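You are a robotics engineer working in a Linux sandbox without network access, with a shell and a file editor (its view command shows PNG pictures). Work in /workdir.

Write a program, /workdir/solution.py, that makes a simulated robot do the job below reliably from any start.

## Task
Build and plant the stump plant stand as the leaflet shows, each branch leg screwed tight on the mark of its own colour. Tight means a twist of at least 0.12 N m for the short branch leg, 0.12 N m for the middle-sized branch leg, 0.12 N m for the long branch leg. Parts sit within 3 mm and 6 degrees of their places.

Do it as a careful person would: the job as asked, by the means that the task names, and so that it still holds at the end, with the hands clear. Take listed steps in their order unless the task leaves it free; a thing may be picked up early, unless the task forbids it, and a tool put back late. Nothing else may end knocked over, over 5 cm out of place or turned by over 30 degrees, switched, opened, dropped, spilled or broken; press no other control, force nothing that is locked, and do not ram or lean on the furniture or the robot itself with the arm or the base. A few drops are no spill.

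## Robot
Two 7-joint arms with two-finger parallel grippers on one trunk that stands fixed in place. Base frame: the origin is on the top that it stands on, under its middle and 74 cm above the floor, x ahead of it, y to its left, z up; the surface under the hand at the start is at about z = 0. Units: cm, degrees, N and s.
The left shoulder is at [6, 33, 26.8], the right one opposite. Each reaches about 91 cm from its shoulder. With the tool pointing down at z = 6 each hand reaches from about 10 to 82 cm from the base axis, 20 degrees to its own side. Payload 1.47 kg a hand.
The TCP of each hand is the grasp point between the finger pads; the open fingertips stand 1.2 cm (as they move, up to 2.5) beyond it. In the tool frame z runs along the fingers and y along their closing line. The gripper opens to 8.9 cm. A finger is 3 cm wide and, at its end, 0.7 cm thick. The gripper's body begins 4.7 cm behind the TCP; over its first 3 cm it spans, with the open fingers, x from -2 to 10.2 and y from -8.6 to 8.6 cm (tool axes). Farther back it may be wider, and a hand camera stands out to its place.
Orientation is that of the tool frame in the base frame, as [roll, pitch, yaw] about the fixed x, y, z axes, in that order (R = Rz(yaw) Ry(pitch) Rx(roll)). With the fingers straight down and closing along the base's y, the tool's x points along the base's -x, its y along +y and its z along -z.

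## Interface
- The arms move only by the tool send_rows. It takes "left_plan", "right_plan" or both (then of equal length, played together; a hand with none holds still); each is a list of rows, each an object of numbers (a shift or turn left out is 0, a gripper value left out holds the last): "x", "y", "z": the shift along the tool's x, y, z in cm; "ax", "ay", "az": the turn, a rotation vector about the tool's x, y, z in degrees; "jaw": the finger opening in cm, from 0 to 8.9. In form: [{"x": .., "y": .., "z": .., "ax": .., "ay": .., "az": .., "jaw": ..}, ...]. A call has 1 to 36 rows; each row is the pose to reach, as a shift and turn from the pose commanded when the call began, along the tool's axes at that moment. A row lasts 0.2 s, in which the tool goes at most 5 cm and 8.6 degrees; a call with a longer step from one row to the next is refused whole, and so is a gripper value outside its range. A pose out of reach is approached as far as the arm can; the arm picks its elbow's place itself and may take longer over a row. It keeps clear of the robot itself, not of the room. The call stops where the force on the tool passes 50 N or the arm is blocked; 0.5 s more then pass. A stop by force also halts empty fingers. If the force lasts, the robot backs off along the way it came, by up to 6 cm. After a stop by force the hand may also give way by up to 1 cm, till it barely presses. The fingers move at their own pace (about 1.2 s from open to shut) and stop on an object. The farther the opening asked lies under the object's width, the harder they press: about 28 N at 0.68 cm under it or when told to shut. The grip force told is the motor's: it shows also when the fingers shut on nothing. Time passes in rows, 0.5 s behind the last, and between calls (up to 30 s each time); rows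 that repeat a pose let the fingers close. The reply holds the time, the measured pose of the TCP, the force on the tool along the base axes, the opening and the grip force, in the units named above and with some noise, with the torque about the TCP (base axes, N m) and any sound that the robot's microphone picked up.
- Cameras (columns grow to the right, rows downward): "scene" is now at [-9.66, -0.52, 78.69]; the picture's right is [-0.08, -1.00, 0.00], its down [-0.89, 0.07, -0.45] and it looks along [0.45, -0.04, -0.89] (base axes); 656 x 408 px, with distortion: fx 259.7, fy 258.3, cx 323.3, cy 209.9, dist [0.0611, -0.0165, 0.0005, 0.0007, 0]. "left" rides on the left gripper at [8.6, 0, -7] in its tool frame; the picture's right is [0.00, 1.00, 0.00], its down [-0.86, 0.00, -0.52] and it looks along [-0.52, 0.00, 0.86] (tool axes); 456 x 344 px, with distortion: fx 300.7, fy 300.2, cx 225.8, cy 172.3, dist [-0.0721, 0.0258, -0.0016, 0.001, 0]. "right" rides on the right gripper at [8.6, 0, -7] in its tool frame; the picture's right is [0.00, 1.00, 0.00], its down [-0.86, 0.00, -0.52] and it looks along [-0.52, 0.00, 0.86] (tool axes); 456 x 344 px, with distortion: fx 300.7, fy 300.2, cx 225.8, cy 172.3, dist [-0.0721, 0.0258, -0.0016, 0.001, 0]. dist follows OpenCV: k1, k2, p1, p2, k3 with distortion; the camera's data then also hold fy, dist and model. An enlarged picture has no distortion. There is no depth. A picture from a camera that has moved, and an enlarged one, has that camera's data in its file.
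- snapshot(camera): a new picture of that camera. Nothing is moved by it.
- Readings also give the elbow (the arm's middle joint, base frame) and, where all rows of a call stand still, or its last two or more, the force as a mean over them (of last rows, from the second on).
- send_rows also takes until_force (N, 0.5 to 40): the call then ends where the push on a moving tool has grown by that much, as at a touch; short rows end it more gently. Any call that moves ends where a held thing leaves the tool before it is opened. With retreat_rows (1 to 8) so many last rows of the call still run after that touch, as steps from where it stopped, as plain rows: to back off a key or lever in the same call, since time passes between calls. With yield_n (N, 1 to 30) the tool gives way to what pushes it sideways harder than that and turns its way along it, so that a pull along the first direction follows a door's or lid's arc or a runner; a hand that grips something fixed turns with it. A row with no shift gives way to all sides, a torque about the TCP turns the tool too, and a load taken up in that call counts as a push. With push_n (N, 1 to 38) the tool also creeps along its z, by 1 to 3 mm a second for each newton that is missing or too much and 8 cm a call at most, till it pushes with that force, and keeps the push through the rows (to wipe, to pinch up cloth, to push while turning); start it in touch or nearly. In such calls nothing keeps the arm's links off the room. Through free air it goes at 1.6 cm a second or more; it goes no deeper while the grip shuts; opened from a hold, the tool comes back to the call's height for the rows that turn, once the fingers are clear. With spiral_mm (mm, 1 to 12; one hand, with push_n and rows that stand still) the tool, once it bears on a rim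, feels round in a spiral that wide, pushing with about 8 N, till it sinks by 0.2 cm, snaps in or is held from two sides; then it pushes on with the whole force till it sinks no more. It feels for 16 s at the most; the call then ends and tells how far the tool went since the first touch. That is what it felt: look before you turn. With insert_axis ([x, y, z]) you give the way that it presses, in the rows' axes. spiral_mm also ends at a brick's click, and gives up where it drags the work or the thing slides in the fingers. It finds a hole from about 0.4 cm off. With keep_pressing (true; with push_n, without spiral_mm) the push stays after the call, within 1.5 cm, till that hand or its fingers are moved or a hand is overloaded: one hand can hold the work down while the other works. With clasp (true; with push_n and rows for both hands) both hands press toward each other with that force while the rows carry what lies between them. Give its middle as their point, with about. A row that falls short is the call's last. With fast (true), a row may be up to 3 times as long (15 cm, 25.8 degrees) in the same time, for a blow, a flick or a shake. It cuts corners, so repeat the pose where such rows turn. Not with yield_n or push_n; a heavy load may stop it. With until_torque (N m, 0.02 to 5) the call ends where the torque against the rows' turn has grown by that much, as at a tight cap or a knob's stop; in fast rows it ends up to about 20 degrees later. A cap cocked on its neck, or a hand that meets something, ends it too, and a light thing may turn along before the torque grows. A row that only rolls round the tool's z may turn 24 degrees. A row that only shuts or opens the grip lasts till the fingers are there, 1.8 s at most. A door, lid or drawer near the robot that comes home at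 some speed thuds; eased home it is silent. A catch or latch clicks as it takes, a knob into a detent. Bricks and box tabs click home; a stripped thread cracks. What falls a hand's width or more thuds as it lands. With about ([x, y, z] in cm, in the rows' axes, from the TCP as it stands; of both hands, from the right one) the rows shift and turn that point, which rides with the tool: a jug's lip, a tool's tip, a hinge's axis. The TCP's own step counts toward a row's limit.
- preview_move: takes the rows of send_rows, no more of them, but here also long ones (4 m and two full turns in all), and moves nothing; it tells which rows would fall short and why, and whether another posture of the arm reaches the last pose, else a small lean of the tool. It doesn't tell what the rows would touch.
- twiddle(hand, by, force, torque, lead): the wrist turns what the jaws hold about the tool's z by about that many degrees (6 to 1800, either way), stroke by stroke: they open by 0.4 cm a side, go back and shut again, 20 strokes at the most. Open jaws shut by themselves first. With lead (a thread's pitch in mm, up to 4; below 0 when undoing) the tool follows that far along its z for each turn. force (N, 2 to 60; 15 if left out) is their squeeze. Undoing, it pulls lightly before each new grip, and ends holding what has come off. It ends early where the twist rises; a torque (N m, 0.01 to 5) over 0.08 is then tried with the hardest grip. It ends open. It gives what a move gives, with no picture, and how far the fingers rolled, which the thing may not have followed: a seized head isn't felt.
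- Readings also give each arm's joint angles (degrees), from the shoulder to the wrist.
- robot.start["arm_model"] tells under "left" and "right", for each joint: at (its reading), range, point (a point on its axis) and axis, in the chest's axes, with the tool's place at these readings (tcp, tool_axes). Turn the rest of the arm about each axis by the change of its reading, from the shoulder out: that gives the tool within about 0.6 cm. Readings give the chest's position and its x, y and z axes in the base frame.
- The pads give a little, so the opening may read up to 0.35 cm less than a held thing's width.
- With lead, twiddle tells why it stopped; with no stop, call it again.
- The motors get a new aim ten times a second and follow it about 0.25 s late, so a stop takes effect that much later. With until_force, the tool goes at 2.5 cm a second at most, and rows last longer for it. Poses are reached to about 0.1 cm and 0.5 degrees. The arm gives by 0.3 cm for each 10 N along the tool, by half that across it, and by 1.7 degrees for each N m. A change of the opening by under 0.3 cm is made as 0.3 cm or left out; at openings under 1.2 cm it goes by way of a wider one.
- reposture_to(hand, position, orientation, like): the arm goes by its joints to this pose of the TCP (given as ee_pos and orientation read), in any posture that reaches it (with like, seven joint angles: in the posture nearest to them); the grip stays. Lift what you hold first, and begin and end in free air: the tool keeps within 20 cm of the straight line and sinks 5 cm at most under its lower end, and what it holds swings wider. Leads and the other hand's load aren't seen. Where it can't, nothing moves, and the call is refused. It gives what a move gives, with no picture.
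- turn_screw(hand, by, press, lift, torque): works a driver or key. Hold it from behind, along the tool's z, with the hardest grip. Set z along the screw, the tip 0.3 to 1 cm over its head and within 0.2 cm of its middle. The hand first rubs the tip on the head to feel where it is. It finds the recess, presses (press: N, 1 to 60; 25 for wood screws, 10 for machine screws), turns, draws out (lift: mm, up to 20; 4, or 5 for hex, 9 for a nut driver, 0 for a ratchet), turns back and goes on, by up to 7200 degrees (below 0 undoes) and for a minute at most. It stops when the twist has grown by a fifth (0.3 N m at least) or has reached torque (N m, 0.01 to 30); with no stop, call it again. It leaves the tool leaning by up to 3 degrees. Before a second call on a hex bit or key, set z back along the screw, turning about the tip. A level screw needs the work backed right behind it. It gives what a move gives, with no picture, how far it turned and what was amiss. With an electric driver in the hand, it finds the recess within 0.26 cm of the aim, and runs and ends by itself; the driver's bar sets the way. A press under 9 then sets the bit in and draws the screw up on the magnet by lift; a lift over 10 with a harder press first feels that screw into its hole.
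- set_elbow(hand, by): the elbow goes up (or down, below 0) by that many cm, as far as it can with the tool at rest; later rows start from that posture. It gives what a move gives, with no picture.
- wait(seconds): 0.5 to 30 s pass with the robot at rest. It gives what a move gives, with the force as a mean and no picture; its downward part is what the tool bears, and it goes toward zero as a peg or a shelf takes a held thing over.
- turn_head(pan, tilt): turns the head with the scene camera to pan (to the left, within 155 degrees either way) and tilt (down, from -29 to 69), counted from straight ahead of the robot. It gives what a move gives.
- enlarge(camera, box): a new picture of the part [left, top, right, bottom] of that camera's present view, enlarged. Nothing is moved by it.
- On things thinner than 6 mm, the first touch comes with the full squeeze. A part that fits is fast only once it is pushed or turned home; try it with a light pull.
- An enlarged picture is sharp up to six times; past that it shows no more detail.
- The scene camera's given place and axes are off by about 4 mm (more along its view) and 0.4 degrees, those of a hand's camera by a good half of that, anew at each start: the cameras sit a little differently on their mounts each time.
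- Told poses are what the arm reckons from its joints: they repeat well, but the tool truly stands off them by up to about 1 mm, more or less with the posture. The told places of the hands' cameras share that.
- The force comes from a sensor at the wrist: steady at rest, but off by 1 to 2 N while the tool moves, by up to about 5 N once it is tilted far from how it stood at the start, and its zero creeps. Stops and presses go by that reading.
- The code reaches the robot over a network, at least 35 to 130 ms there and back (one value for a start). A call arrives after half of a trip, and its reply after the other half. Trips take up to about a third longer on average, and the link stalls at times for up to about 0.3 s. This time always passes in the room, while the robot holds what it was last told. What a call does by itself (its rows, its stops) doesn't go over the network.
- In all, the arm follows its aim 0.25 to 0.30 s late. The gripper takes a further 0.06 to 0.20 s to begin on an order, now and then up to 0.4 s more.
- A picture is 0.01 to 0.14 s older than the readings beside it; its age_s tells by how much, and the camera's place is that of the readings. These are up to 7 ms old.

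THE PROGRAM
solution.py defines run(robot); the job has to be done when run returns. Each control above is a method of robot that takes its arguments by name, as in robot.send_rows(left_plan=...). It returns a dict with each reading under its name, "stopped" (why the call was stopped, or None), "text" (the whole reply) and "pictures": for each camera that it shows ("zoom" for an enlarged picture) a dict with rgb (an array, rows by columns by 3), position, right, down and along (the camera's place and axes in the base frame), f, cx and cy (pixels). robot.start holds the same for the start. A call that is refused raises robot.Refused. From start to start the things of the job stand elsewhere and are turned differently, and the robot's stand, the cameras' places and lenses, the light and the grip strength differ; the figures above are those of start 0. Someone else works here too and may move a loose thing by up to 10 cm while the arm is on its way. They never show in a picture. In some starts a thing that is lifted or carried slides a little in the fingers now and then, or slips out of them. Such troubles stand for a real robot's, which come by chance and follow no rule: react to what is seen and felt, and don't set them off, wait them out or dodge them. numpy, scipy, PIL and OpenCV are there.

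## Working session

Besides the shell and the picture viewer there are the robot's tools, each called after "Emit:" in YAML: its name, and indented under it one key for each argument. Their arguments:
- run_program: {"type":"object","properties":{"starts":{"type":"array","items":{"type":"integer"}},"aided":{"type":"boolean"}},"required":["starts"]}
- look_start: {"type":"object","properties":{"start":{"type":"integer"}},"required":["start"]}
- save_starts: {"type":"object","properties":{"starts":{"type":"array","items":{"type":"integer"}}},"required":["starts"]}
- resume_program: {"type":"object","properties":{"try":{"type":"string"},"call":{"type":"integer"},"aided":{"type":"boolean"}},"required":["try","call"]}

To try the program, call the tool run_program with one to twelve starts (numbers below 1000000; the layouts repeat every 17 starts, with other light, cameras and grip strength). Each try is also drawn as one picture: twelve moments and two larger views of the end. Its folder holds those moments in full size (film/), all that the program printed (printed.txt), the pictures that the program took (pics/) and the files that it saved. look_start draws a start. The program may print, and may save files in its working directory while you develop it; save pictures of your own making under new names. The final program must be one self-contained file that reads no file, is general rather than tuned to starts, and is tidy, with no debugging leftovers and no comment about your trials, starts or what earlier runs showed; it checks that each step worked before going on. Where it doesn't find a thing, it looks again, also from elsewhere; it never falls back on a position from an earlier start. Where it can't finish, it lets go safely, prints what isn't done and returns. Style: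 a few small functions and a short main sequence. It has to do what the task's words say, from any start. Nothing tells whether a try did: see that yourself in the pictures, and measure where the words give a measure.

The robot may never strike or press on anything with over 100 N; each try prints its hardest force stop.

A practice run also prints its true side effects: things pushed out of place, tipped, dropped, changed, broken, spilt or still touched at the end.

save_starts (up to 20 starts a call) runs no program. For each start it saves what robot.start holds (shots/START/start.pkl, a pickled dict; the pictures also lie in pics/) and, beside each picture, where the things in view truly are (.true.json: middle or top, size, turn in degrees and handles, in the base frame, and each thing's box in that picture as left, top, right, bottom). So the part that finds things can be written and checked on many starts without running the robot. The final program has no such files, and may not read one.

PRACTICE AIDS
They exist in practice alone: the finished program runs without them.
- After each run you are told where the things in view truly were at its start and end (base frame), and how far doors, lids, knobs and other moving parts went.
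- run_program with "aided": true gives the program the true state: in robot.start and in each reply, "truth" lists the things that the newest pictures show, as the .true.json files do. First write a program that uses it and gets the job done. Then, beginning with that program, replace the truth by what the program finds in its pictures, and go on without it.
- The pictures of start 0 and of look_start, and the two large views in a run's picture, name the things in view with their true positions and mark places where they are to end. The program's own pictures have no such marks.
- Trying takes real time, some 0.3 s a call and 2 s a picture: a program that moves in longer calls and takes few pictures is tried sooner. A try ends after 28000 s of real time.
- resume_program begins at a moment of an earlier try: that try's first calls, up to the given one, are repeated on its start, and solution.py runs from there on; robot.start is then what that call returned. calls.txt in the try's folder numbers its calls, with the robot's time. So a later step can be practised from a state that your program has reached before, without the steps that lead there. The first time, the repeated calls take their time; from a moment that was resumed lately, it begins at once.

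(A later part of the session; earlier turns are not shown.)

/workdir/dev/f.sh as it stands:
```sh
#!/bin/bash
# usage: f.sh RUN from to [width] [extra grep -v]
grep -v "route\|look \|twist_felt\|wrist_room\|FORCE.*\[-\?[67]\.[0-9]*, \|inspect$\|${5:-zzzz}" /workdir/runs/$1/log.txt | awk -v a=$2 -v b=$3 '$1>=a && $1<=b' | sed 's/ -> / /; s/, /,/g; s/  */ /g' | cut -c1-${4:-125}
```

Emit:
run_program:
  starts: [61,62,63,64,65,66,67,68,69,70,71,74]

```text
start 61: the program ran to its end; ended at 3336 s after 1200 calls; force stops 0; side effects: none; picture: runs/031_start61/film.png
truly, at the start (base frame, cm): stump foot middle [39.5, -7.2, 2.9], turned -93.0 degrees; log slice middle [58.3, 13.5, 1.0], turned -135.0 degrees; pot saucer middle [73.8, -7.8, 0.8], turned -174.0 degrees; orange thumb pot middle [74.3, 30.3, 2.1], turned -19.0 degrees; rosette succulent middle [55.9, 1.8, 2.9], turned -46.0 degrees; log slice middle [7.8, 11.9, 1.0], turned 163.0 degrees; pot saucer middle [67.2, 1.2, 0.8], turned 112.0 degrees; blue thumb pot middle [60.6, -10.2, 2.1], turned 9.0 degrees; barrel cactus middle [80.4, -3.0, 3.2], turned 80.0 degrees; log slice middle [21.0, -16.7, 1.0], turned -100.0 degrees; pot saucer middle [70.3, 9.9, 0.8], turned 70.0 degrees; yellow thumb pot middle [79.3, 4.7, 2.1], turned 109.0 degrees; column cactus middle [68.4, 17.9, 4.0], turned -170.0 degrees; short branch leg middle [17.3, 2.2, 1.1], turned 82.0 degrees; middle-sized branch leg middle [30.0, 15.5, 2.3], turned -23.0 degrees; long branch leg middle [24.4, 17.5, 5.9], turned 4.0 degrees
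truly, at the end (base frame, cm): stump foot middle [71.6, -29.7, 2.9], turned 96.0 degrees; log slice middle [58.3, 13.5, 1.0], turned -135.0 degrees; pot saucer middle [73.8, -7.8, 0.8], turned -174.0 degrees; orange thumb pot middle [74.3, 30.3, 2.1], turned -19.0 degrees; rosette succulent middle [55.9, 1.8, 2.9], turned -46.0 degrees; log slice middle [7.8, 11.9, 1.0], turned 163.0 degrees; pot saucer middle [67.2, 1.2, 0.8], turned 112.0 degrees; blue thumb pot middle [60.6, -9.0, 2.1], turned 18.0 degrees; barrel cactus middle [80.4, -3.0, 3.2], turned 80.0 degrees; log slice middle [21.0, -16.7, 1.0], turned -100.0 degrees; pot saucer middle [70.3, 9.9, 0.8], turned 70.0 degrees; yellow thumb pot middle [79.3, 4.7, 2.1], turned 109.0 degrees; column cactus middle [68.4, 17.9, 4.0], turned -170.0 degrees; short branch leg middle [76.6, -29.2, 7.1], turned 38.0 degrees; middle-sized branch leg middle [68.6, -25.7, 8.4], turned -139.0 degrees
179 Setback: the short leg did not find its seat.
200 Setback: the short leg did not find its seat.
236 Setback: the short leg did not find its seat.
730 Setback: the long leg did not find its seat.
752 Setback: the long leg did not find its seat.
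773 Setback: the long leg did not find its seat.
833 Setback: the long leg slipped out of the fingers.
1107 Setback: the middle leg has already caught on a stud.
3335 Not done: the long leg over the blue mark, the slice over the red mark, the slice over the yellow mark, the sl
real 5499 cpu 1866

start 62: the program ran to its end; ended at 2671 s after 1782 calls; force stops 0; side effects: none; picture: runs/031_start62/film.png
truly, at the start (base frame, cm): stump foot middle [22.4, -18.3, 2.9], turned -84.0 degrees; log slice middle [13.9, -0.9, 1.0], turned 36.0 degrees; pot saucer middle [39.8, -21.7, 0.8], turned -146.0 degrees; orange thumb pot middle [19.2, -34.6, 2.1], turned -117.0 degrees; rosette succulent middle [43.2, -46.8, 2.9], turned 9.0 degrees; log slice middle [22.8, 11.4, 1.0], turned 65.0 degrees; barrel cactus middle [34.3, -49.3, 3.2], turned 48.0 degrees; log slice middle [33.1, 1.1, 1.0], turned -95.0 degrees; yellow thumb pot middle [26.9, -44.1, 2.1], turned -1.0 degrees; column cactus middle [36.1, -34.1, 4.0], turned 54.0 degrees; short branch leg middle [44.3, -8.5, 1.1], turned 171.0 degrees; middle-sized branch leg middle [38.5, -28.9, 1.1], turned 65.0 degrees; long branch leg middle [42.5, 11.4, 5.9], turned -95.0 degrees; plant stand leaflet middle [58.0, -19.5, 13.3], turned -90.0 degrees; peg strip middle [42.0, 5.4, 1.1], turned -95.0 degrees
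truly, at the end (base frame, cm): stump foot middle [21.7, -18.1, 2.9], turned -87.0 degrees; log slice middle [24.5, -22.3, 11.6], turned 38.0 degrees; pot saucer middle [39.8, -21.7, 0.8], turned -146.0 degrees; orange thumb pot middle [19.2, -34.6, 2.1], turned -117.0 degrees; rosette succulent middle [43.2, -46.8, 2.9], turned 9.0 degrees; log slice middle [16.7, -18.4, 9.0], turned 93.0 degrees; pot saucer middle [17.7, -45.1, 0.8], turned 94.0 degrees; barrel cactus middle [34.3, -49.3, 3.2], turned 48.0 degrees; log slice middle [27.1, -0.2, 1.0], turned 159.0 degrees; yellow thumb pot middle [26.9, -44.1, 2.1], turned -1.0 degrees; column cactus middle [36.1, -34.1, 4.0], turned 54.0 degrees; short branch leg middle [16.7, -18.4, 7.1], turned 56.0 degrees; middle-sized branch leg middle [24.4, -22.3, 8.4], turned -159.0 degrees; long branch leg middle [23.9, -13.6, 9.7], turned -143.0 degrees
96 Setback: stopped (left hand): the arm was blocked (arm near the other arm); the commanded pose is now the meas
242 Setback: the short leg did not find its seat.
278 Setback: the short leg did not find its seat.
316 Setback: the short leg did not find its seat.
402 Setback: the short leg did not find its seat.
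601 Setback: the middle leg did not find its seat.
758 Setback: the long leg did not find its seat.
938 Setback: the slice does not sit in its place.
2435 The slice over the red mark is out of place.
2671 Not done: the slice over the red mark, the slice over the yellow mark, the slice over the blue mark, the sauce
real 4600 cpu 564

start 63: the program ran to its end; ended at 1539 s after 1117 calls; force stops 0; side effects: none; picture: runs/031_start63/film.png
truly, at the start (base frame, cm): stump foot middle [43.8, 4.7, 2.9], turned 90.0 degrees; log slice middle [30.6, -12.3, 1.0], turned 93.0 degrees; pot saucer middle [75.4, -21.1, 0.8], turned -56.0 degrees; orange thumb pot middle [82.6, 7.5, 2.1], turned -173.0 degrees; rosette succulent middle [56.5, 11.1, 2.9], turned 6.0 degrees; log slice middle [18.9, -8.5, 1.0], turned -126.0 degrees; pot saucer middle [72.2, 24.3, 0.8], turned -114.0 degrees; blue thumb pot middle [73.1, -1.2, 2.1], turned 32.0 degrees; barrel cactus middle [69.2, 7.1, 3.2], turned -4.0 degrees; log slice middle [7.1, 20.3, 1.0], turned -103.0 degrees; pot saucer middle [55.1, -18.7, 0.8], turned -135.0 degrees; yellow thumb pot middle [68.4, 14.0, 2.1], turned -85.0 degrees; column cactus middle [52.0, -10.8, 4.0], turned 33.0 degrees; short branch leg middle [45.7, 19.4, 1.1], turned 114.0 degrees; middle-sized branch leg middle [9.7, 12.6, 1.1], turned 148.0 degrees; long branch leg middle [18.3, 17.1, 5.9], turned -18.0 degrees
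truly, at the end (base frame, cm): stump foot middle [43.7, 4.6, 2.9], turned 90.0 degrees; log slice middle [48.7, 4.6, 9.0], turned 90.0 degrees; pot saucer middle [41.3, 0.1, 15.6], turned 79.0 degrees; orange thumb pot middle [48.8, 4.5, 12.2], turned -138.0 degrees; rosette succulent middle [48.8, 4.5, 13.6], turned -7.0 degrees; log slice middle [41.2, 8.9, 11.6], turned -149.0 degrees; pot saucer middle [41.3, 8.8, 13.0], turned -79.0 degrees; blue thumb pot middle [41.2, 8.8, 14.8], turned 12.0 degrees; barrel cactus middle [41.2, 8.9, 16.5], turned -16.0 degrees; log slice middle [41.2, 0.2, 14.2], turned 151.0 degrees; pot saucer middle [48.8, 4.5, 10.4], turned -180.0 degrees; yellow thumb pot middle [41.4, 0.1, 17.4], turned -104.0 degrees; column cactus middle [41.4, 0.1, 19.9], turned 34.0 degrees; short branch leg middle [48.7, 4.6, 7.1], turned -138.0 degrees; middle-sized branch leg middle [41.2, 8.9, 8.4], turned 116.0 degrees; long branch leg middle [41.2, 0.2, 9.7], turned -174.0 degrees
228 Setback: the short leg did not find its seat.
264 Setback: the short leg did not find its seat.
497 Setback: the middle leg did not find its seat.
519 Setback: the middle leg did not find its seat.
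550 Setback: the middle leg did not find its seat.
759 Setback: the long leg did not find its seat.
778 Setback: the long leg did not find its seat.
811 Setback: the long leg did not find its seat.
1539 The stand is built and planted.
real 2633 cpu 186

start 64: the program ran to its end; ended at 1097 s after 752 calls; force stops 0; side effects: none; picture: runs/031_start64/film.png
truly, at the start (base frame, cm): stump foot middle [42.2, -7.9, 2.9], turned 20.0 degrees; log slice middle [10.3, 8.9, 1.0], turned -172.0 degrees; pot saucer middle [63.1, -17.7, 0.8], turned -9.0 degrees; orange thumb pot middle [84.9, -1.5, 2.1], turned -22.0 degrees; rosette succulent middle [77.8, -4.6, 2.9], turned 172.0 degrees; log slice middle [9.0, -11.8, 1.0], turned -24.0 degrees; pot saucer middle [61.3, -9.9, 0.8], turned -176.0 degrees; blue thumb pot middle [44.6, 17.5, 2.1], turned -98.0 degrees; barrel cactus middle [63.1, 12.4, 3.2], turned 9.0 degrees; log slice middle [21.0, 3.6, 1.0], turned -10.0 degrees; pot saucer middle [73.8, 26.9, 0.8], turned 118.0 degrees; yellow thumb pot middle [69.5, -0.8, 2.1], turned -57.0 degrees; column cactus middle [58.7, 1.2, 4.0], turned -106.0 degrees; short branch leg middle [39.3, 10.7, 1.1], turned -81.0 degrees; middle-sized branch leg middle [22.8, -4.5, 1.1], turned 26.0 degrees; long branch leg middle [19.6, 16.6, 5.9], turned -4.0 degrees
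truly, at the end (base frame, cm): stump foot middle [41.9, -8.2, 2.9], turned 18.0 degrees; log slice middle [43.5, -13.0, 9.0], turned -162.0 degrees; pot saucer middle [45.3, -4.6, 13.0], turned -51.0 degrees; orange thumb pot middle [43.4, -13.1, 12.2], turned 93.0 degrees; rosette succulent middle [43.3, -13.1, 13.6], turned 169.0 degrees; log slice middle [45.2, -4.5, 11.6], turned -43.0 degrees; pot saucer middle [43.5, -13.1, 10.4], turned 82.0 degrees; blue thumb pot middle [45.3, -4.7, 14.8], turned -96.0 degrees; barrel cactus middle [45.4, -4.7, 16.5], turned -18.0 degrees; log slice middle [37.0, -7.2, 14.2], turned 77.0 degrees; pot saucer middle [37.0, -7.2, 15.6], turned 136.0 degrees; yellow thumb pot middle [37.0, -7.1, 17.4], turned -43.0 degrees; column cactus middle [37.0, -7.1, 19.9], turned -120.0 degrees; short branch leg middle [43.5, -13.0, 7.1], turned 98.0 degrees; middle-sized branch leg middle [45.2, -4.5, 8.4], turned 4.0 degrees; long branch leg middle [37.0, -7.2, 9.7], turned -59.0 degrees
154 Setback: the short leg did not find its seat.
187 Setback: the short leg did not find its seat.
1097 The stand is built and planted.
real 1773 cpu 138

start 65: the program ran to its end; ended at 1367 s after 963 calls; force stops 0; side effects: none; picture: runs/031_start65/film.png
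truly, at the start (base frame, cm): stump foot middle [32.4, -22.6, 2.9], turned 56.0 degrees; log slice middle [28.5, -3.8, 1.0], turned 38.0 degrees; pot saucer middle [41.7, -35.9, 0.8], turned 104.0 degrees; orange thumb pot middle [69.3, -34.4, 2.1], turned 5.0 degrees; rosette succulent middle [50.5, -44.6, 2.9], turned -3.0 degrees; log slice middle [10.8, -16.8, 1.0], turned 77.0 degrees; pot saucer middle [75.4, -13.3, 0.8], turned 22.0 degrees; blue thumb pot middle [52.8, -28.2, 2.1], turned -51.0 degrees; barrel cactus middle [56.6, -21.1, 3.2], turned 25.0 degrees; log slice middle [23.3, 11.1, 1.0], turned 141.0 degrees; pot saucer middle [64.2, -41.1, 0.8], turned -163.0 degrees; yellow thumb pot middle [51.6, -13.3, 2.1], turned 153.0 degrees; column cactus middle [40.8, -2.2, 4.0], turned 111.0 degrees; short branch leg middle [34.4, 20.0, 1.1], turned -141.0 degrees; middle-sized branch leg middle [16.8, 3.0, 1.1], turned 58.0 degrees; long branch leg middle [31.0, 14.2, 5.9], turned -45.0 degrees
truly, at the end (base frame, cm): stump foot middle [31.9, -22.6, 2.9], turned 55.0 degrees; log slice middle [27.4, -24.8, 14.2], turned -65.0 degrees; pot saucer middle [36.0, -25.5, 10.4], turned 54.0 degrees; orange thumb pot middle [36.0, -25.5, 12.2], turned 61.0 degrees; rosette succulent middle [36.0, -25.5, 13.6], turned 21.0 degrees; log slice middle [36.0, -25.5, 9.0], turned 52.0 degrees; pot saucer middle [27.4, -24.8, 15.6], turned 32.0 degrees; blue thumb pot middle [32.4, -17.6, 14.8], turned -56.0 degrees; barrel cactus middle [32.3, -17.6, 16.5], turned 50.0 degrees; log slice middle [32.4, -17.6, 11.6], turned 176.0 degrees; pot saucer middle [32.4, -17.6, 13.0], turned -61.0 degrees; yellow thumb pot middle [27.4, -24.7, 17.4], turned 148.0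 degrees; column cactus middle [27.4, -24.7, 19.9], turned 90.0 degrees; short branch leg middle [36.0, -25.5, 7.1], turned -90.0 degrees; middle-sized branch leg middle [32.3, -17.7, 8.4], turned -95.0 degrees; long branch leg middle [27.4, -24.8, 9.7], turned 10.0 degrees
143 Setback: the fingers missed the short leg.
429 Setback: the middle leg did not find its seat.
604 Setback: the long leg did not find its seat.
866 Setback: the long leg does not get tight.
1367 The stand is built and planted.
real 2245 cpu 178

start 66: the program ran to its end; ended at 1339 s after 892 calls; force stops 0; side effects: none; picture: runs/031_start66/film.png
truly, at the start (base frame, cm): stump foot middle [26.9, -33.5, 2.9], turned -129.0 degrees; log slice middle [46.8, -28.8, 1.0], turned -85.0 degrees; pot saucer middle [47.5, -39.1, 0.8], turned -44.0 degrees; orange thumb pot middle [27.2, -58.5, 2.1], turned -151.0 degrees; rosette succulent middle [41.0, -52.6, 2.9], turned -26.0 degrees; log slice middle [6.0, -19.7, 1.0], turned -148.0 degrees; pot saucer middle [11.2, -52.8, 0.8], turned 124.0 degrees; blue thumb pot middle [50.7, -62.6, 2.1], turned 52.0 degrees; barrel cactus middle [14.9, -61.2, 3.2], turned -103.0 degrees; log slice middle [35.9, -8.8, 1.0], turned 35.0 degrees; pot saucer middle [38.7, -60.1, 0.8], turned 106.0 degrees; yellow thumb pot middle [53.0, -72.9, 2.1], turned 132.0 degrees; column cactus middle [42.3, -72.1, 4.0], turned -137.0 degrees; short branch leg middle [26.2, -7.9, 1.1], turned -166.0 degrees; middle-sized branch leg middle [44.6, 0.7, 1.1], turned -167.0 degrees; long branch leg middle [47.0, -6.9, 5.9], turned -90.0 degrees
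truly, at the end (base frame, cm): stump foot middle [26.5, -33.4, 2.9], turned -134.0 degrees; log slice middle [22.9, -30.0, 9.0], turned -134.0 degrees; pot saucer middle [22.9, -30.0, 10.4], turned 62.0 degrees; orange thumb pot middle [22.8, -30.0, 12.2], turned -60.0 degrees; rosette succulent middle [22.9, -30.0, 13.6], turned 19.0 degrees; log slice middle [31.3, -32.1, 14.2], turned 107.0 degrees; pot saucer middle [31.3, -32.1, 15.6], turned -89.0 degrees; blue thumb pot middle [25.3, -38.4, 14.8], turned 37.0 degrees; barrel cactus middle [25.3, -38.3, 16.5], turned -42.0 degrees; log slice middle [25.3, -38.3, 11.6], turned -15.0 degrees; pot saucer middle [25.3, -38.4, 13.0], turned -133.0 degrees; yellow thumb pot middle [31.4, -32.1, 17.4], turned -153.0 degrees; column cactus middle [31.5, -32.0, 19.9], turned -91.0 degrees; middle-sized branch leg middle [25.3, -38.3, 8.4], turned 34.0 degrees; long branch leg middle [31.3, -32.1, 9.7], turned -152.0 degrees
532 Setback: the long leg did not find its seat.
564 Setback: the long leg did not find its seat.
736 Setback: the slice slipped out of the fingers.
782 Setback: the fingers did not get down to the slice.
1188 Setback: the yellow pot does not sit in its place.
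1338 The stand is built and planted.
real 2261 cpu 211

start 67: the program ran to its end; ended at 1722 s after 1146 calls; force stops 0; side effects: none; picture: runs/031_start67/film.png
truly, at the start (base frame, cm): stump foot middle [28.0, -29.6, 2.9], turned -51.0 degrees; log slice middle [10.0, -21.6, 1.0], turned -82.0 degrees; pot saucer middle [48.5, -17.6, 0.8], turned 30.0 degrees; orange thumb pot middle [62.5, -40.5, 2.1], turned -166.0 degrees; rosette succulent middle [48.5, -31.0, 2.9], turned 84.0 degrees; log slice middle [7.2, -8.7, 1.0], turned 50.0 degrees; pot saucer middle [70.5, -34.4, 0.8], turned -178.0 degrees; blue thumb pot middle [67.7, -23.9, 2.1], turned 110.0 degrees; barrel cactus middle [30.9, -50.3, 3.2], turned -133.0 degrees; log slice middle [36.5, -11.9, 1.0], turned -68.0 degrees; pot saucer middle [42.5, -52.2, 0.8], turned 93.0 degrees; yellow thumb pot middle [41.9, -21.8, 2.1], turned 126.0 degrees; column cactus middle [41.9, -41.1, 4.0], turned -8.0 degrees; short branch leg middle [20.6, 12.0, 1.1], turned 112.0 degrees; middle-sized branch leg middle [10.3, 7.8, 1.1], turned 103.0 degrees; long branch leg middle [16.3, 1.4, 5.9], turned -24.0 degrees
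truly, at the end (base frame, cm): stump foot middle [27.8, -28.8, 2.9], turned -49.0 degrees; log slice middle [26.8, -23.9, 14.2], turned 10.0 degrees; pot saucer middle [26.8, -23.8, 15.6], turned 176.0 degrees; orange thumb pot middle [24.2, -32.0, 12.2], turned 65.0 degrees; rosette succulent middle [24.3, -32.0, 13.6], turned 80.0 degrees; log slice middle [32.6, -30.4, 11.6], turned 70.0 degrees; pot saucer middle [24.1, -32.1, 10.4], turned 132.0 degrees; blue thumb pot middle [32.7, -30.4, 14.8], turned 106.0 degrees; barrel cactus middle [32.7, -30.4, 16.5], turned -55.0 degrees; log slice middle [24.0, -32.0, 9.0], turned 130.0 degrees; pot saucer middle [32.6, -30.4, 13.0], turned 118.0 degrees; yellow thumb pot middle [26.8, -23.9, 17.4], turned 132.0 degrees; column cactus middle [26.8, -23.9, 19.9], turned 37.0 degrees; long branch leg middle [26.9, -23.9, 9.7], turned 153.0 degrees
246 Setback: the short leg did not find its seat.
281 Setback: the short leg did not find its seat.
319 Setback: the short leg did not find its seat.
403 Setback: the short leg did not find its seat.
441 Setback: the short leg did not find its seat.
468 Setback: the short leg did not find its seat.
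565 Setback: the short leg did not find its seat.
767 Setback: the middle leg did not find its seat.
1721 The stand is built and planted.
real 2904 cpu 216

start 68: the program ran to its end; ended at 2569 s after 2051 calls; force stops 0; side effects: none; picture: runs/031_start68/film.png
truly, at the start (base frame, cm): stump foot middle [30.9, -17.6, 2.9], turned 38.0 degrees; log slice middle [13.6, 9.3, 1.0], turned 37.0 degrees; pot saucer middle [42.2, -27.9, 0.8], turned -34.0 degrees; orange thumb pot middle [65.6, -31.0, 2.1], turned 32.0 degrees; log slice middle [6.8, -10.2, 1.0], turned 103.0 degrees; pot saucer middle [50.2, -36.5, 0.8], turned -17.0 degrees; blue thumb pot middle [53.6, -28.2, 2.1], turned -59.0 degrees; barrel cactus middle [41.9, -44.9, 3.2], turned -132.0 degrees; log slice middle [21.5, -2.3, 1.0], turned 143.0 degrees; pot saucer middle [69.4, -16.0, 0.8], turned -72.0 degrees; yellow thumb pot middle [61.6, -39.6, 2.1], turned 119.0 degrees; column cactus middle [50.7, -46.3, 4.0], turned 58.0 degrees; short branch leg middle [24.6, 2.6, 1.1], turned -139.0 degrees; middle-sized branch leg middle [21.8, 14.7, 1.1], turned -20.0 degrees; long branch leg middle [25.7, 9.7, 5.9], turned -39.0 degrees; plant stand leaflet middle [52.5, 6.3, 13.3], turned -43.0 degrees
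truly, at the end (base frame, cm): stump foot middle [30.0, -18.5, 2.9], turned 34.0 degrees; log slice middle [32.8, -22.6, 9.0], turned 32.0 degrees; pot saucer middle [32.8, -22.6, 10.4], turned 74.0 degrees; orange thumb pot middle [32.8, -22.6, 12.2], turned 95.0 degrees; rosette succulent middle [32.7, -22.6, 13.6], turned -129.0 degrees; log slice middle [32.3, -14.0, 11.6], turned -26.0 degrees; pot saucer middle [25.1, -18.7, 15.6], turned 32.0 degrees; blue thumb pot middle [32.2, -14.0, 14.8], turned 5.0 degrees; barrel cactus middle [32.1, -14.0, 16.5], turned -84.0 degrees; log slice middle [25.0, -18.8, 14.2], turned 92.0 degrees; pot saucer middle [32.4, -14.0, 13.0], turned -68.0 degrees; yellow thumb pot middle [25.0, -18.8, 17.4], turned 153.0 degrees; column cactus middle [24.9, -18.8, 19.9], turned 106.0 degrees; long branch leg middle [25.0, -18.8, 9.7], turned -6.0 degrees
236 Setback: the short leg did not find its seat.
273 Setback: the short leg did not find its seat.
316 Setback: the short leg did not find its seat.
391 Setback: the short leg did not find its seat.
411 Setback: the short leg did not find its seat.
431 Setback: the short leg did not find its seat.
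499 Setback: the short leg did not find its seat.
536 Setback: the short leg did not find its seat.
2569 The stand is built and planted.
real 4363 cpu 252

start 69: the program ran to its end; ended at 1869 s after 1435 calls; force stops 0; side effects: none; picture: runs/031_start69/film.png
truly, at the start (base frame, cm): stump foot middle [35.4, -17.3, 2.9], turned -22.0 degrees; log slice middle [27.9, 2.8, 1.0], turned -10.0 degrees; pot saucer middle [46.7, -1.2, 0.8], turned 66.0 degrees; orange thumb pot middle [56.5, -31.3, 2.1], turned -128.0 degrees; rosette succulent middle [54.5, -24.0, 2.9], turned 57.0 degrees; log slice middle [8.3, -19.6, 1.0], turned 111.0 degrees; pot saucer middle [65.0, -23.4, 0.8], turned 174.0 degrees; blue thumb pot middle [53.8, -52.3, 2.1], turned -86.0 degrees; barrel cactus middle [48.1, -32.5, 3.2], turned 165.0 degrees; log slice middle [15.8, 13.1, 1.0], turned 69.0 degrees; pot saucer middle [76.5, -31.9, 0.8], turned -138.0 degrees; yellow thumb pot middle [66.4, -38.2, 2.1], turned -78.0 degrees; column cactus middle [57.8, -15.3, 4.0], turned -28.0 degrees; short branch leg middle [40.3, 3.6, 2.3], turned -143.0 degrees; middle-sized branch leg middle [37.7, 16.0, 1.1], turned -152.0 degrees; long branch leg middle [31.0, 14.2, 5.9], turned -45.0 degrees
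truly, at the end (base frame, cm): stump foot middle [34.0, -16.0, 2.9], turned -28.0 degrees; log slice middle [31.7, -20.4, 9.0], turned -28.0 degrees; pot saucer middle [31.8, -20.4, 10.4], turned 49.0 degrees; orange thumb pot middle [31.8, -20.3, 12.2], turned -21.0 degrees; rosette succulent middle [31.9, -20.4, 13.6], turned 74.0 degrees; log slice middle [31.4, -11.7, 14.2], turned 31.0 degrees; pot saucer middle [39.1, -15.7, 13.0], turned 132.0 degrees; blue thumb pot middle [39.2, -15.7, 14.8], turned 6.0 degrees; barrel cactus middle [39.3, -15.6, 16.5], turned -177.0 degrees; log slice middle [39.0, -15.8, 11.6], turned 92.0 degrees; pot saucer middle [31.4, -11.7, 15.6], turned 17.0 degrees; yellow thumb pot middle [31.4, -11.6, 17.4], turned -31.0 degrees; column cactus middle [31.4, -11.6, 19.9], turned -10.0 degrees; short branch leg middle [31.7, -20.4, 7.1], turned 133.0 degrees; middle-sized branch leg middle [39.0, -15.8, 8.4], turned 164.0 degrees; long branch leg middle [31.4, -11.8, 9.7], turned 157.0 degrees
182 Setback: the short leg did not find its seat.
216 Setback: the short leg did not find its seat.
238 Setback: the short leg did not find its seat.
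309 Setback: the short leg did not find its seat.
330 Setback: the short leg did not find its seat.
354 Setback: the short leg did not find its seat.
425 Setback: the short leg did not find its seat.
447 Setback: the short leg did not find its seat.
1869 The stand is built and planted.
real 3176 cpu 217

start 70: the program ran to its end; ended at 1323 s after 921 calls; force stops 0; side effects: none; picture: runs/031_start70/film.png
truly, at the start (base frame, cm): stump foot middle [28.1, -27.1, 2.9], turned -129.0 degrees; log slice middle [10.0, -21.2, 1.0], turned -138.0 degrees; pot saucer middle [39.3, -13.8, 0.8], turned -44.0 degrees; orange thumb pot middle [49.2, -26.2, 2.1], turned 116.0 degrees; rosette succulent middle [51.9, -53.3, 2.9], turned 3.0 degrees; log slice middle [3.0, -11.3, 1.0], turned 38.0 degrees; pot saucer middle [44.5, -34.2, 0.8], turned -79.0 degrees; blue thumb pot middle [47.7, -16.5, 2.1], turned 50.0 degrees; barrel cactus middle [29.5, -47.7, 3.2], turned -11.0 degrees; log slice middle [22.7, -3.9, 1.0], turned -9.0 degrees; pot saucer middle [52.6, -41.5, 0.8], turned -130.0 degrees; yellow thumb pot middle [64.6, -27.5, 2.1], turned -10.0 degrees; column cactus middle [75.1, -31.2, 4.0], turned -153.0 degrees; short branch leg middle [36.7, -7.2, 1.1], turned 142.0 degrees; middle-sized branch leg middle [13.3, 10.3, 1.1], turned -150.0 degrees; long branch leg middle [24.8, 7.5, 5.9], turned -42.0 degrees
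truly, at the end (base frame, cm): stump foot middle [27.6, -27.3, 2.9], turned -132.0 degrees; log slice middle [26.6, -32.1, 11.6], turned 169.0 degrees; pot saucer middle [23.8, -23.9, 10.4], turned -176.0 degrees; orange thumb pot middle [23.8, -23.8, 12.2], turned 150.0 degrees; rosette succulent middle [23.8, -23.8, 13.6], turned 50.0 degrees; log slice middle [32.4, -25.7, 14.2], turned -72.0 degrees; pot saucer middle [32.4, -25.6, 15.6], turned 0.0 degrees; blue thumb pot middle [26.7, -32.2, 14.8], turned -7.0 degrees; barrel cactus middle [26.7, -32.1, 16.5], turned 22.0 degrees; log slice middle [23.9, -23.9, 9.0], turned -134.0 degrees; pot saucer middle [26.6, -32.2, 13.0], turned 23.0 degrees; yellow thumb pot middle [32.5, -25.7, 17.4], turned -6.0 degrees; column cactus middle [32.4, -25.6, 19.9], turned -135.0 degrees; short branch leg middle [23.9, -23.9, 7.1], turned -44.0 degrees; middle-sized branch leg middle [26.6, -32.1, 8.4], turned 6.0 degrees; long branch leg middle [32.4, -25.7, 9.7], turned -95.0 degrees
282 Setback: the fingers missed the middle leg.
413 Setback: the middle leg did not find its seat.
439 Setback: the middle leg did not find its seat.
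471 Setback: the middle leg did not find its seat.
556 Setback: the middle leg did not find its seat.
582 Setback: the middle leg did not find its seat.
1322 The stand is built and planted.
real 2312 cpu 194

start 71: the program ran to its end; ended at 2293 s after 1729 calls; force stops 0; side effects: none; picture: runs/031_start71/film.png
truly, at the start (base frame, cm): stump foot middle [37.0, -22.6, 2.9], turned 34.0 degrees; log slice middle [25.7, -7.4, 1.0], turned 36.0 degrees; pot saucer middle [66.4, -27.3, 0.8], turned -98.0 degrees; orange thumb pot middle [79.2, -27.9, 2.1], turned -45.0 degrees; rosette succulent middle [60.4, -21.8, 2.9], turned -22.0 degrees; log slice middle [16.9, 0.8, 1.0], turned -39.0 degrees; pot saucer middle [56.3, -28.9, 0.8], turned 123.0 degrees; blue thumb pot middle [46.1, -7.5, 2.1], turned -169.0 degrees; barrel cactus middle [73.2, -35.3, 3.2], turned -159.0 degrees; log slice middle [25.0, 7.7, 1.0], turned -74.0 degrees; pot saucer middle [52.6, -45.7, 0.8], turned 155.0 degrees; yellow thumb pot middle [78.3, -18.2, 2.1], turned 24.0 degrees; column cactus middle [55.7, -10.6, 4.0], turned 174.0 degrees; short branch leg middle [40.3, 3.6, 2.3], turned -174.0 degrees; middle-sized branch leg middle [35.4, 19.6, 1.1], turned -172.0 degrees; long branch leg middle [31.0, 14.2, 5.9], turned -45.0 degrees
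truly, at the end (base frame, cm): stump foot middle [36.1, -22.2, 2.9], turned 33.0 degrees; log slice middle [38.4, -17.7, 11.6], turned -28.0 degrees; pot saucer middle [38.9, -26.3, 10.4], turned 11.0 degrees; orange thumb pot middle [38.9, -26.3, 12.2], turned 78.0 degrees; rosette succulent middle [39.0, -26.3, 13.6], turned -20.0 degrees; log slice middle [38.8, -26.4, 9.0], turned 33.0 degrees; pot saucer middle [38.5, -17.7, 13.0], turned -112.0 degrees; blue thumb pot middle [38.5, -17.6, 14.8], turned 148.0 degrees; barrel cactus middle [38.5, -17.7, 16.5], turned -126.0 degrees; log slice middle [31.1, -22.4, 14.2], turned -88.0 degrees; pot saucer middle [31.1, -22.3, 15.6], turned 128.0 degrees; yellow thumb pot middle [31.2, -22.4, 17.4], turned 57.0 degrees; column cactus middle [31.3, -22.4, 19.9], turned 177.0 degrees; short branch leg middle [38.8, -26.4, 7.1], turned -140.0 degrees; middle-sized branch leg middle [38.4, -17.7, 8.4], turned 64.0 degrees; long branch leg middle [31.1, -22.4, 9.7], turned 13.0 degrees
212 Setback: the short leg did not find its seat.
246 Setback: the short leg did not find its seat.
265 Setback: the short leg did not find its seat.
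352 Setback: the short leg did not find its seat.
390 Setback: the short leg did not find its seat.
411 Setback: the short leg did not find its seat.
499 Setback: the short leg did not find its seat.
532 Setback: the short leg did not find its seat.
2293 The stand is built and planted.
real 3873 cpu 307

start 74: the program ran to its end; ended at 3361 s after 2778 calls; force stops 0; side effects: none; picture: runs/031_start74/film.png
truly, at the start (base frame, cm): stump foot middle [26.0, -36.2, 2.9], turned -89.0 degrees; log slice middle [16.9, -17.6, 1.0], turned 71.0 degrees; pot saucer middle [53.9, -62.2, 0.8], turned -51.0 degrees; orange thumb pot middle [37.1, -60.0, 2.1], turned -134.0 degrees; rosette succulent middle [44.6, -49.1, 2.9], turned 119.0 degrees; log slice middle [21.2, 1.3, 1.0], turned 67.0 degrees; pot saucer middle [22.6, -62.8, 0.8], turned -89.0 degrees; blue thumb pot middle [16.7, -54.1, 2.1], turned 3.0 degrees; barrel cactus middle [41.1, -40.4, 3.2], turned 78.0 degrees; log slice middle [36.0, -13.4, 1.0], turned -84.0 degrees; pot saucer middle [32.8, -70.6, 0.8], turned 90.0 degrees; yellow thumb pot middle [5.8, -51.0, 2.1], turned 73.0 degrees; column cactus middle [45.7, -30.7, 4.0], turned -96.0 degrees; short branch leg middle [27.4, -16.5, 1.1], turned 84.0 degrees; middle-sized branch leg middle [39.2, -4.9, 1.1], turned -166.0 degrees; long branch leg middle [46.9, -6.6, 5.9], turned -89.0 degrees
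truly, at the end (base frame, cm): stump foot middle [24.6, -37.4, 2.9], turned -96.0 degrees; log slice middle [16.9, -17.6, 1.0], turned 71.0 degrees; pot saucer middle [53.9, -62.2, 0.8], turned -51.0 degrees; orange thumb pot middle [37.1, -60.0, 2.1], turned -134.0 degrees; rosette succulent middle [44.6, -49.1, 2.9], turned 119.0 degrees; log slice middle [21.2, 1.3, 1.0], turned 67.0 degrees; barrel cactus middle [41.1, -40.4, 3.2], turned 78.0 degrees; log slice middle [36.0, -13.4, 1.0], turned -84.0 degrees; pot saucer middle [32.8, -70.6, 0.8], turned 90.0 degrees; yellow thumb pot middle [5.8, -51.0, 2.1], turned 73.0 degrees; column cactus middle [45.7, -30.7, 4.0], turned -96.0 degrees; short branch leg middle [19.7, -36.8, 7.1], turned -60.0 degrees; middle-sized branch leg middle [31.7, -51.5, 3.4], turned 73.0 degrees; long branch leg middle [46.9, -6.6, 5.9], turned -89.0 degrees
219 Setback: the short leg did not find its seat.
238 Setback: the short leg did not find its seat.
274 Setback: the short leg did not find its seat.
373 Setback: the short leg did not find its seat.
411 Setback: the short leg did not find its seat.
450 Setback: the short leg did not find its seat.
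549 Setback: the short leg did not find its seat.
596 Setback: the short leg did not find its seat.
3361 Not done: the middle leg over the yellow mark, the long leg over the blue mark, the slice over the red mark, t
real 5168 cpu 309
```

```bash
cd /workdir; for s in 64 63 66; do echo == $s; grep " mount .* 0$\|caught\|thread_on\|feel_for\|bear_down\|touch_down" runs/031_start$s/log.txt | awk '$1<620' | grep -v "touch_down -> -\?0\.[01]" | sed 's/ -> / /; s/, /,/g; s/  */ /g' | cut -c1-70 | head -42; done
```

```text
== 64
 132.3 mount right red 0
 142.3 touch_down 0.74 off [-0.09,-0.0] [-0.2,0.0,-0.6]
 143.5 feel_for_stud [0.0,-0.03,0.38] [-0.8,2.0,0.0]
 144.7 bear_down 8.92 [-1.4,0.5,2.8]
 152.4 caught False 9.43 [-0.3,0.0,-0.6]
 152.4 thread_on False [-0.03,-0.1,0.89] [-0.3,0.0,-0.6]
 154.3 mount right red 0
 163.6 touch_down 0.41 off [-0.03,-0.04] [0.0,0.2,0.0]
 164.8 bear_down 8.95 [-2.2,-1.0,4.7]
 171.6 caught False 9.46 [-0.4,0.0,-0.6]
 177.0 touch_down 0.7 off [-0.01,-0.03] [-1.0,0.1,-0.5]
 178.2 feel_for_stud [0.0,-0.03,0.38] [-2.4,1.4,0.0]
 179.3 bear_down 8.92 [-3.8,1.2,2.7]
 186.1 caught False 9.54 [-0.2,0.2,-0.6]
 186.1 thread_on False [0.01,-0.1,1.0] [-0.2,0.2,-0.6]
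 187.3 mount right red 0
 195.3 touch_down 0.4 off [0.01,-0.01] [-0.1,0.0,0.7]
 196.4 bear_down 8.94 [-1.0,-0.3,2.6]
 203.2 caught False 9.53 [-0.3,-0.1,-0.6]
 207.7 touch_down 0.41 off [0.0,-0.02] [0.1,0.4,0.1]
 215.8 feel_for_stud [-0.02,-0.03,0.4] [1.6,-5.7,5.1]
 217.0 bear_down 8.94 [2.5,-5.0,2.8]
 219.2 caught True 8.94 [4.1,-3.3,-4.0]
 219.2 thread_on True [-0.1,-0.04,0.4] [4.1,-3.3,-4.0]
 371.1 mount right yellow 0
 380.9 touch_down 0.46 off [0.05,0.05] [-0.2,1.4,-0.7]
 382.0 bear_down 10.53 [-2.2,1.3,5.0]
 388.8 caught False 10.97 [-0.3,0.4,-1.1]
 394.5 touch_down 0.46 off [0.03,0.02] [0.7,1.6,-2.9]
 402.6 feel_for_stud [0.02,-0.0,0.46] [3.7,8.4,0.2]
 403.7 bear_down 10.53 [1.8,6.9,4.3]
 408.3 caught True 10.6 [4.6,6.7,-3.9]
 408.3 thread_on True [-0.06,-0.17,0.53] [4.6,6.7,-3.9]
 510.1 mount right blue 0
 516.5 touch_down 2.69 off [0.03,0.02] [-0.3,0.6,0.2]
 517.2 caught True 15.21 [3.2,3.5,-3.6]
 517.2 thread_on True [0.0,0.0,2.69] [3.2,3.5,-3.6]
== 63
 194.6 mount right red 0
 204.0 touch_down 0.43 off [0.01,-0.0] [-0.4,-0.2,0.7]
 205.2 bear_down 8.91 [-1.0,-0.9,3.0]
 212.4 caught False 9.5 [-0.3,-0.3,0.1]
 216.9 touch_down 0.42 off [-0.01,-0.02] [-0.2,-0.2,0.2]
 219.3 feel_for_stud [-0.0,-0.01,0.42] [-3.3,-5.1,4.1]
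 220.4 bear_down 8.9 [-2.4,-4.3,2.3]
 227.6 caught False 9.63 [-0.2,-0.2,-0.1]
 227.6 thread_on False [0.02,0.17,1.15] [-0.2,-0.2,-0.1]
 228.8 mount right red 0
 239.4 touch_down 0.45 off [-0.04,-0.03] [-0.9,-0.1,0.3]
 240.6 bear_down 8.93 [-2.3,-1.4,4.2]
 247.7 caught False 9.43 [-0.2,0.2,-0.2]
 253.7 touch_down 0.47 off [-0.05,-0.06] [-0.2,0.2,0.4]
 254.8 feel_for_stud [-0.05,-0.05,0.47] [-4.2,-5.4,5.8]
 256.0 bear_down 8.95 [-2.3,-3.8,2.1]
 263.2 caught False 9.64 [-0.2,-0.1,0.0]
 263.2 thread_on False [0.03,0.12,1.16] [-0.2,-0.1,0.0]
 264.4 mount right red 0
 273.4 touch_down 0.44 off [-0.05,-0.01] [-0.3,-0.2,0.6]
 274.5 bear_down 8.92 [-1.8,-1.5,4.6]
 282.3 caught False 9.41 [-0.3,-0.2,0.1]
 287.1 touch_down 0.75 off [0.02,-0.02] [-0.2,-0.1,0.0]
 288.3 feel_for_stud [-0.04,-0.01,0.44] [-1.8,-2.3,1.2]
 289.5 bear_down 8.92 [-2.4,-3.3,3.1]
 291.8 caught True 8.92 [0.1,-2.1,-3.6]
 291.8 thread_on True [-0.05,-0.01,0.44] [0.1,-2.1,-3.6]
 462.5 mount left yellow 0
 473.7 touch_down 0.38 off [0.03,-0.01] [0.0,-0.3,0.1]
 474.9 bear_down 10.72 [-1.8,0.7,4.5]
 482.7 caught False 11.19 [0.1,-0.4,-0.7]
 487.1 touch_down 0.37 off [-0.04,0.01] [0.0,-0.2,0.0]
 488.2 feel_for_stud [-0.03,0.0,0.37] [-6.6,2.3,6.5]
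 489.4 bear_down 10.71 [-4.4,0.9,2.0]
 496.6 caught False 11.37 [0.2,-0.5,-0.7]
 496.6 thread_on False [0.15,-0.07,1.03] [0.2,-0.5,-0.7]
 497.8 mount left yellow 0
 508.4 touch_down 0.76 off [0.07,0.02] [0.4,-0.4,0.1]
 509.6 feel_for_stud [0.01,-0.09,0.51] [-0.2,-0.5,-0.6]
 510.8 bear_down 10.72 [-2.3,3.0,4.5]
 518.0 caught False 11.17 [0.3,-0.5,-0.8]
 518.0 thread_on False [-0.02,-0.15,0.83] [0.3,-0.5,-0.8]
== 66
 168.6 mount right red 0
 184.4 touch_down 0.79 off [-0.03,-0.05] [-0.4,0.3,0.0]
 186.8 feel_for_stud [0.04,-0.05,0.51] [5.2,-6.9,-0.4]
 187.9 bear_down 8.93 [3.7,-6.7,1.7]
 189.6 caught True 8.93 [3.1,-3.0,-3.6]
 189.6 thread_on True [-0.0,-0.01,0.39] [3.1,-3.0,-3.6]
 364.6 mount right yellow 0
 380.5 touch_down 0.75 off [-0.05,0.07] [0.3,-0.3,0.0]
 382.8 feel_for_stud [-0.06,-0.05,0.36] [1.9,-3.6,0.4]
 383.9 bear_down 10.54 [3.0,-6.9,1.3]
 387.0 caught True 10.54 [0.8,-4.7,-4.4]
 387.0 thread_on True [-0.16,0.01,0.36] [0.8,-4.7,-4.4]
 496.9 mount right blue 0
 506.8 touch_down 0.41 off [0.03,0.05] [1.1,1.0,-1.2]
 507.9 bear_down 12.98 [-1.0,4.1,2.3]
 514.9 caught False 13.51 [-0.2,-0.1,-0.7]
 520.8 touch_down 0.42 off [0.02,0.02] [4.2,-0.3,-3.7]
 523.1 feel_for_stud [0.11,-0.09,0.43] [4.8,2.8,-0.2]
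 524.3 bear_down 12.98 [3.1,3.3,3.8]
 531.3 caught False 13.37 [0.0,-0.4,-0.5]
 531.3 thread_on False [-0.12,-0.13,0.8] [0.0,-0.4,-0.5]
 532.5 mount right blue 0
 539.8 touch_down 0.41 off [0.06,0.02] [-0.1,0.0,0.7]
 541.0 bear_down 12.98 [-1.3,-0.2,2.8]
 548.6 caught False 13.56 [-0.1,-0.1,-0.5]
 553.1 touch_down 0.4 off [0.01,0.0] [1.6,1.0,-0.6]
 555.4 feel_for_stud [0.01,-0.02,0.4] [3.8,3.4,-0.8]
 556.6 bear_down 12.97 [2.3,3.3,1.8]
 563.4 caught False 13.59 [-0.1,0.0,-0.9]
 563.4 thread_on False [-0.03,-0.06,1.02] [-0.1,0.0,-0.9]
 564.7 mount right blue 0
 573.9 touch_down 0.81 off [0.02,-0.06] [0.0,0.2,-0.1]
 575.1 feel_for_stud [0.04,0.05,0.43] [-1.1,2.5,0.5]
 576.3 bear_down 13.0 [-3.6,0.4,3.5]
 578.6 caught True 13.0 [-0.4,3.0,-4.5]
 578.6 thread_on True [0.06,0.01,0.43] [-0.4,3.0,-4.5]
```

```bash
cd /workdir && dev/f.sh 031_start61 700 1200 150 "bear_down\|feel_for\|load moved\|survey" | head -70
```

```text
 707.4 close_on seeming [0.09,0.02,-0.06] [-0.81,0.0] 
 709.0 pick_up w 2.21
 709.0 mount left blue 0
 710.6 locate_stand True [38.96,-7.0,-95.86] 
 719.1 touch_down 0.67 off [0.05,-0.01] [-0.6,0.2,-0.2]
 729.4 caught False 13.55 [-0.5,0.2,-0.3]
 729.4 thread_on False [0.07,0.02,1.02] [-0.5,0.2,-0.3]
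 730.7 ## Setback: the long leg did not find its seat.
 730.7 mount left blue 0
 732.0 locate_stand True [38.97,-6.96,-96.1] 
 740.4 touch_down 0.67 off [-0.01,-0.02] [-1.2,0.1,-0.6]
 750.9 caught False 13.65 [-0.1,0.2,-0.7]
 750.9 thread_on False [0.18,-0.03,1.12] [-0.1,0.2,-0.7]
 752.2 ## Setback: the long leg did not find its seat.
 752.2 mount left blue 0
 755.0 locate_stand True [38.99,-6.9,-96.21] 
 761.5 touch_down 0.73 off [-0.02,-0.01] [-0.5,0.4,-0.4]
 772.0 caught False 13.61 [-0.2,0.1,-0.8]
 772.0 thread_on False [0.17,0.0,1.08] [-0.2,0.1,-0.8]
 773.5 ## Setback: the long leg did not find its seat.
 789.7 touch_down -0.23 off [0.0,-0.01] [0.1,0.4,0.3]
 792.2 release long leg 0.60 [18,-1] tilt -0
 800.9 follow_leaflet [46.95,34.84,-0.09]
 800.9 locate_stand True [39.12,-5.7,-95.79] 
 800.9 admit barrel 0.70 [81,-2] 
 800.9 pick_up long leg 0.60 [18,-1] left cost 1.6 tilt -0 w 3.7
 814.9 scrutinise long leg 0.62 [18,-1] 
 828.1 close_on seeming [0.02,-0.03,-0.04] [-0.6,-0.0] 
 829.6 pick_up w 2.23
 829.6 mount left blue 0
 833.8 STOP call 546 reposture_to stopped (left hand): the held thing left the tool; the commanded pose is now the measured one
 833.8 SOUND heard: thud,thud
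 833.8 lose long leg 0.00 [42,-7] z14.7 act
 833.8 ## Setback: the long leg slipped out of the fingers.
 835.9 SOUND heard: thud,thud
 842.6 follow_leaflet [46.95,34.84,-0.09]
 842.6 locate_stand True [39.12,-5.69,-95.64] 
 864.0 admit long leg 0.43 [41,-12] 
 864.0 admit long leg 0.62 [43,-3] L180 z5.0 
 864.0 admit middle leg 0.63 [41,-11] z5.0 
 864.0 admit long leg 0.74 [42,-3] L180 
 864.0 peer missing []
 864.0 pick_up long leg 0.62 [43,-3] L180 z5.0 right cost 35.6 tilt 50 w 3.7
 889.5 scrutinise long leg 0.16 [13,10] L90 
 889.5 lose long leg 0.16 [13,10] L90 examine
 917.9 peer missing []
 921.8 peer missing []
 921.8 pick_up long leg 0.43 [41,-12] right cost 10.5 tilt -0 w 2.8
 933.6 propped long leg 0.00 [41,-13] => long leg 0.08 [41,-14] L27
 933.6 scrutinise long leg 0.08 [41,-14] L27 
 933.6 lose long leg 0.08 [41,-14] L27 examine
 958.4 peer missing ['long leg']
 968.3 peer missing ['long leg']
 979.6 peer missing ['long leg']
 992.2 peer missing ['long leg']
1005.8 admit long leg 0.31 [38,-9] L90 z5.0 
1005.8 peer missing []
1005.8 pick_up long leg 0.31 [38,-9] L90 z5.0 right cost 10.5 tilt 33 w 3.7
1032.9 propped long leg 0.18 [36,-7] L90 z5.0 => long leg 0.33 [34,-6] L80 z4.9
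1032.9 scrutinise long leg 0.33 [34,-6] L80 z4.9 
1052.2 lose long leg 0.33 [34,-6] L80 z4.9 review
1052.2 admit long leg 0.46 [41,-3] L180 
1052.2 peer missing []
1052.2 pick_up middle leg 0.61 [41,-11] z5.0 right cost 5.2 tilt -0 w 3.7
1081.5 lose long leg 0.46 [41,-3] L180 review
1081.5 propped middle leg 0.73 [41,-11] z5.0 => middle leg 0.71 [41,-11] z5.2
1081.5 scrutinise middle leg 0.73 [41,-11] z5.0 
1081.5 admit long leg 0.43 [41,-10] 
1100.5 close_on seeming [0.31,0.03,-0.09] [1.53,0.0] 
1103.3 caught True 10.09 [2.1,1.2,-4.9]
```

```bash
cd /workdir; dev/f.sh 031_start62 900 1130 150 "bear_down\|survey\|locate_stand\|pick_up\|close_on\|release" | head -48; echo; grep -h "##" runs/031_start62/log.txt | cut -c10-80 | sort | uniq -c | sort -rn | head -8; echo; dev/f.sh 031_start62 60 100 200 | head -12
```

```text
 902.3 STOP call 616 send_rows stopped in row 2 (left hand): it sank and bears again,or is held from two sides; the commanded pose is now the measured
 903.5 sink True [0.12,-0.01,0.01] [-0.3,0.0,2.2]
 905.9 seat red 1 True trust 0.55 [-0.06,-0.04,-1.43] 
 905.9 ## The slice sits over the red mark.
 909.6 scrutinise slice 0.40 [14,-1] hole 1.01
 921.3 mount left yellow 1
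 924.6 load moved [-0.0,-0.01,0.03] [0.78,-0.93] w 5.76 
 934.3 touch_down -0.01 off [0.01,-0.04] [-0.1,-0.5,0.7]
 935.5 sink True [0.01,-0.06,-0.02] [0.0,-0.6,2.3]
 938.0 seat yellow 1 False trust 0.6 [-0.02,-0.03,5.31] 
 938.0 seat yellow 1 False trust 0.61 [0.02,0.05,6.2] 
 938.0 unmount yellow 1
 938.0 ## Setback: the slice does not sit in its place.
 957.2 propped slice 0.58 [24,-22] z10.6 => slice 0.63 [24,-22] z10.4
 957.2 scrutinise slice 0.58 [24,-22] z10.6 hole 0.88
 985.2 STOP call 653 send_rows stopped in row 3 (left hand): the held thing left the tool; the commanded pose is now the measured one
 985.2 lose slice 0.00 [24,-22] z17.7 act
 985.2 ## Setback: the slice slipped out of the fingers.
 993.6 follow_leaflet [58.76,-19.22,-90.08]
 993.6 admit slice 0.44 [30,-27] 
1011.3 seat red 1 True trust 0.52 [-0.01,0.07,-3.11] 
1011.3 lose slice 0.44 [30,-27] review
1011.3 admit slice 0.31 [27,-31] 
1025.3 scrutinise slice 0.64 [33,1] hole 0.95
1037.6 mount right yellow 1
1040.7 load moved [-0.09,-0.0,0.02] [0.32,-0.35] w 5.8 
1044.4 touch_down 1.94 off [0.06,0.04] [0.0,-0.2,0.6]
1044.4 sink False [0.06,0.04,1.94] [0.0,-0.2,0.6]
1045.6 ## Setback: the slice did not find its seat.
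1045.6 mount right yellow 1
1046.7 load moved [-0.12,-0.03,0.04] [0.16,-0.2] w 5.8 
1050.4 touch_down 1.94 off [0.05,0.03] [-0.1,-0.3,0.4]
1050.4 sink False [0.05,0.03,1.94] [-0.1,-0.3,0.4]
1051.6 ## Setback: the slice did not find its seat.
1051.6 mount right yellow 1
1052.6 load moved [-0.12,-0.03,-0.0] [-0.14,-0.05] w 5.8 
1056.6 touch_down 1.93 off [0.02,0.04] [-0.2,-0.5,0.3]
1056.6 sink False [0.02,0.04,1.93] [-0.2,-0.5,0.3]
1057.8 ## Setback: the slice did not find its seat.
1063.5 load moved [-0.11,-0.01,-0.02] [0.15,-0.23] w 5.8 
1072.0 touch_down -0.01 off [0.06,0.04] [0.0,-0.3,0.0]
1082.7 follow_leaflet [58.76,-19.22,-90.08]
1082.7 lose slice 0.31 [27,-31] review
1082.7 admit slice 0.46 [30,-27] 
1102.8 seat red 1 True trust 0.67 [-0.14,-0.03,-2.16] 
1116.8 scrutinise slice 0.74 [23,4] hole 0.91
1122.6 ## Setback: the fingers did not get down to the slice.

     42  Setback: the slice did not find its seat.
      4  Setback: the stand is not where it was.
      4  Setback: the slice slipped out of the fingers.
      4  Setback: the short leg did not find its seat.
      1 # The slice over the red mark is out of place.
      1  The slice sits over the red mark.
      1  The short leg sits over the red mark.
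      1  The short leg is tight.

 65.0 peer missing ['saucer']
 65.0 calibrate left
 82.9 locate_stand True [22.41,-18.23,-84.03] 
 86.3 locate_stand True [22.39,-18.12,-84.16] 
 93.5 locate_stand True [22.18,-18.21,-84.32] 
 96.4 STOP call 47 reposture_to stopped (left hand): the arm was blocked (arm near the other arm); the commanded pose is now the measured one
 96.4 ## Setback: stopped (left hand): the arm was blocked (arm near the other arm); the commanded pose is now the measured one.
```

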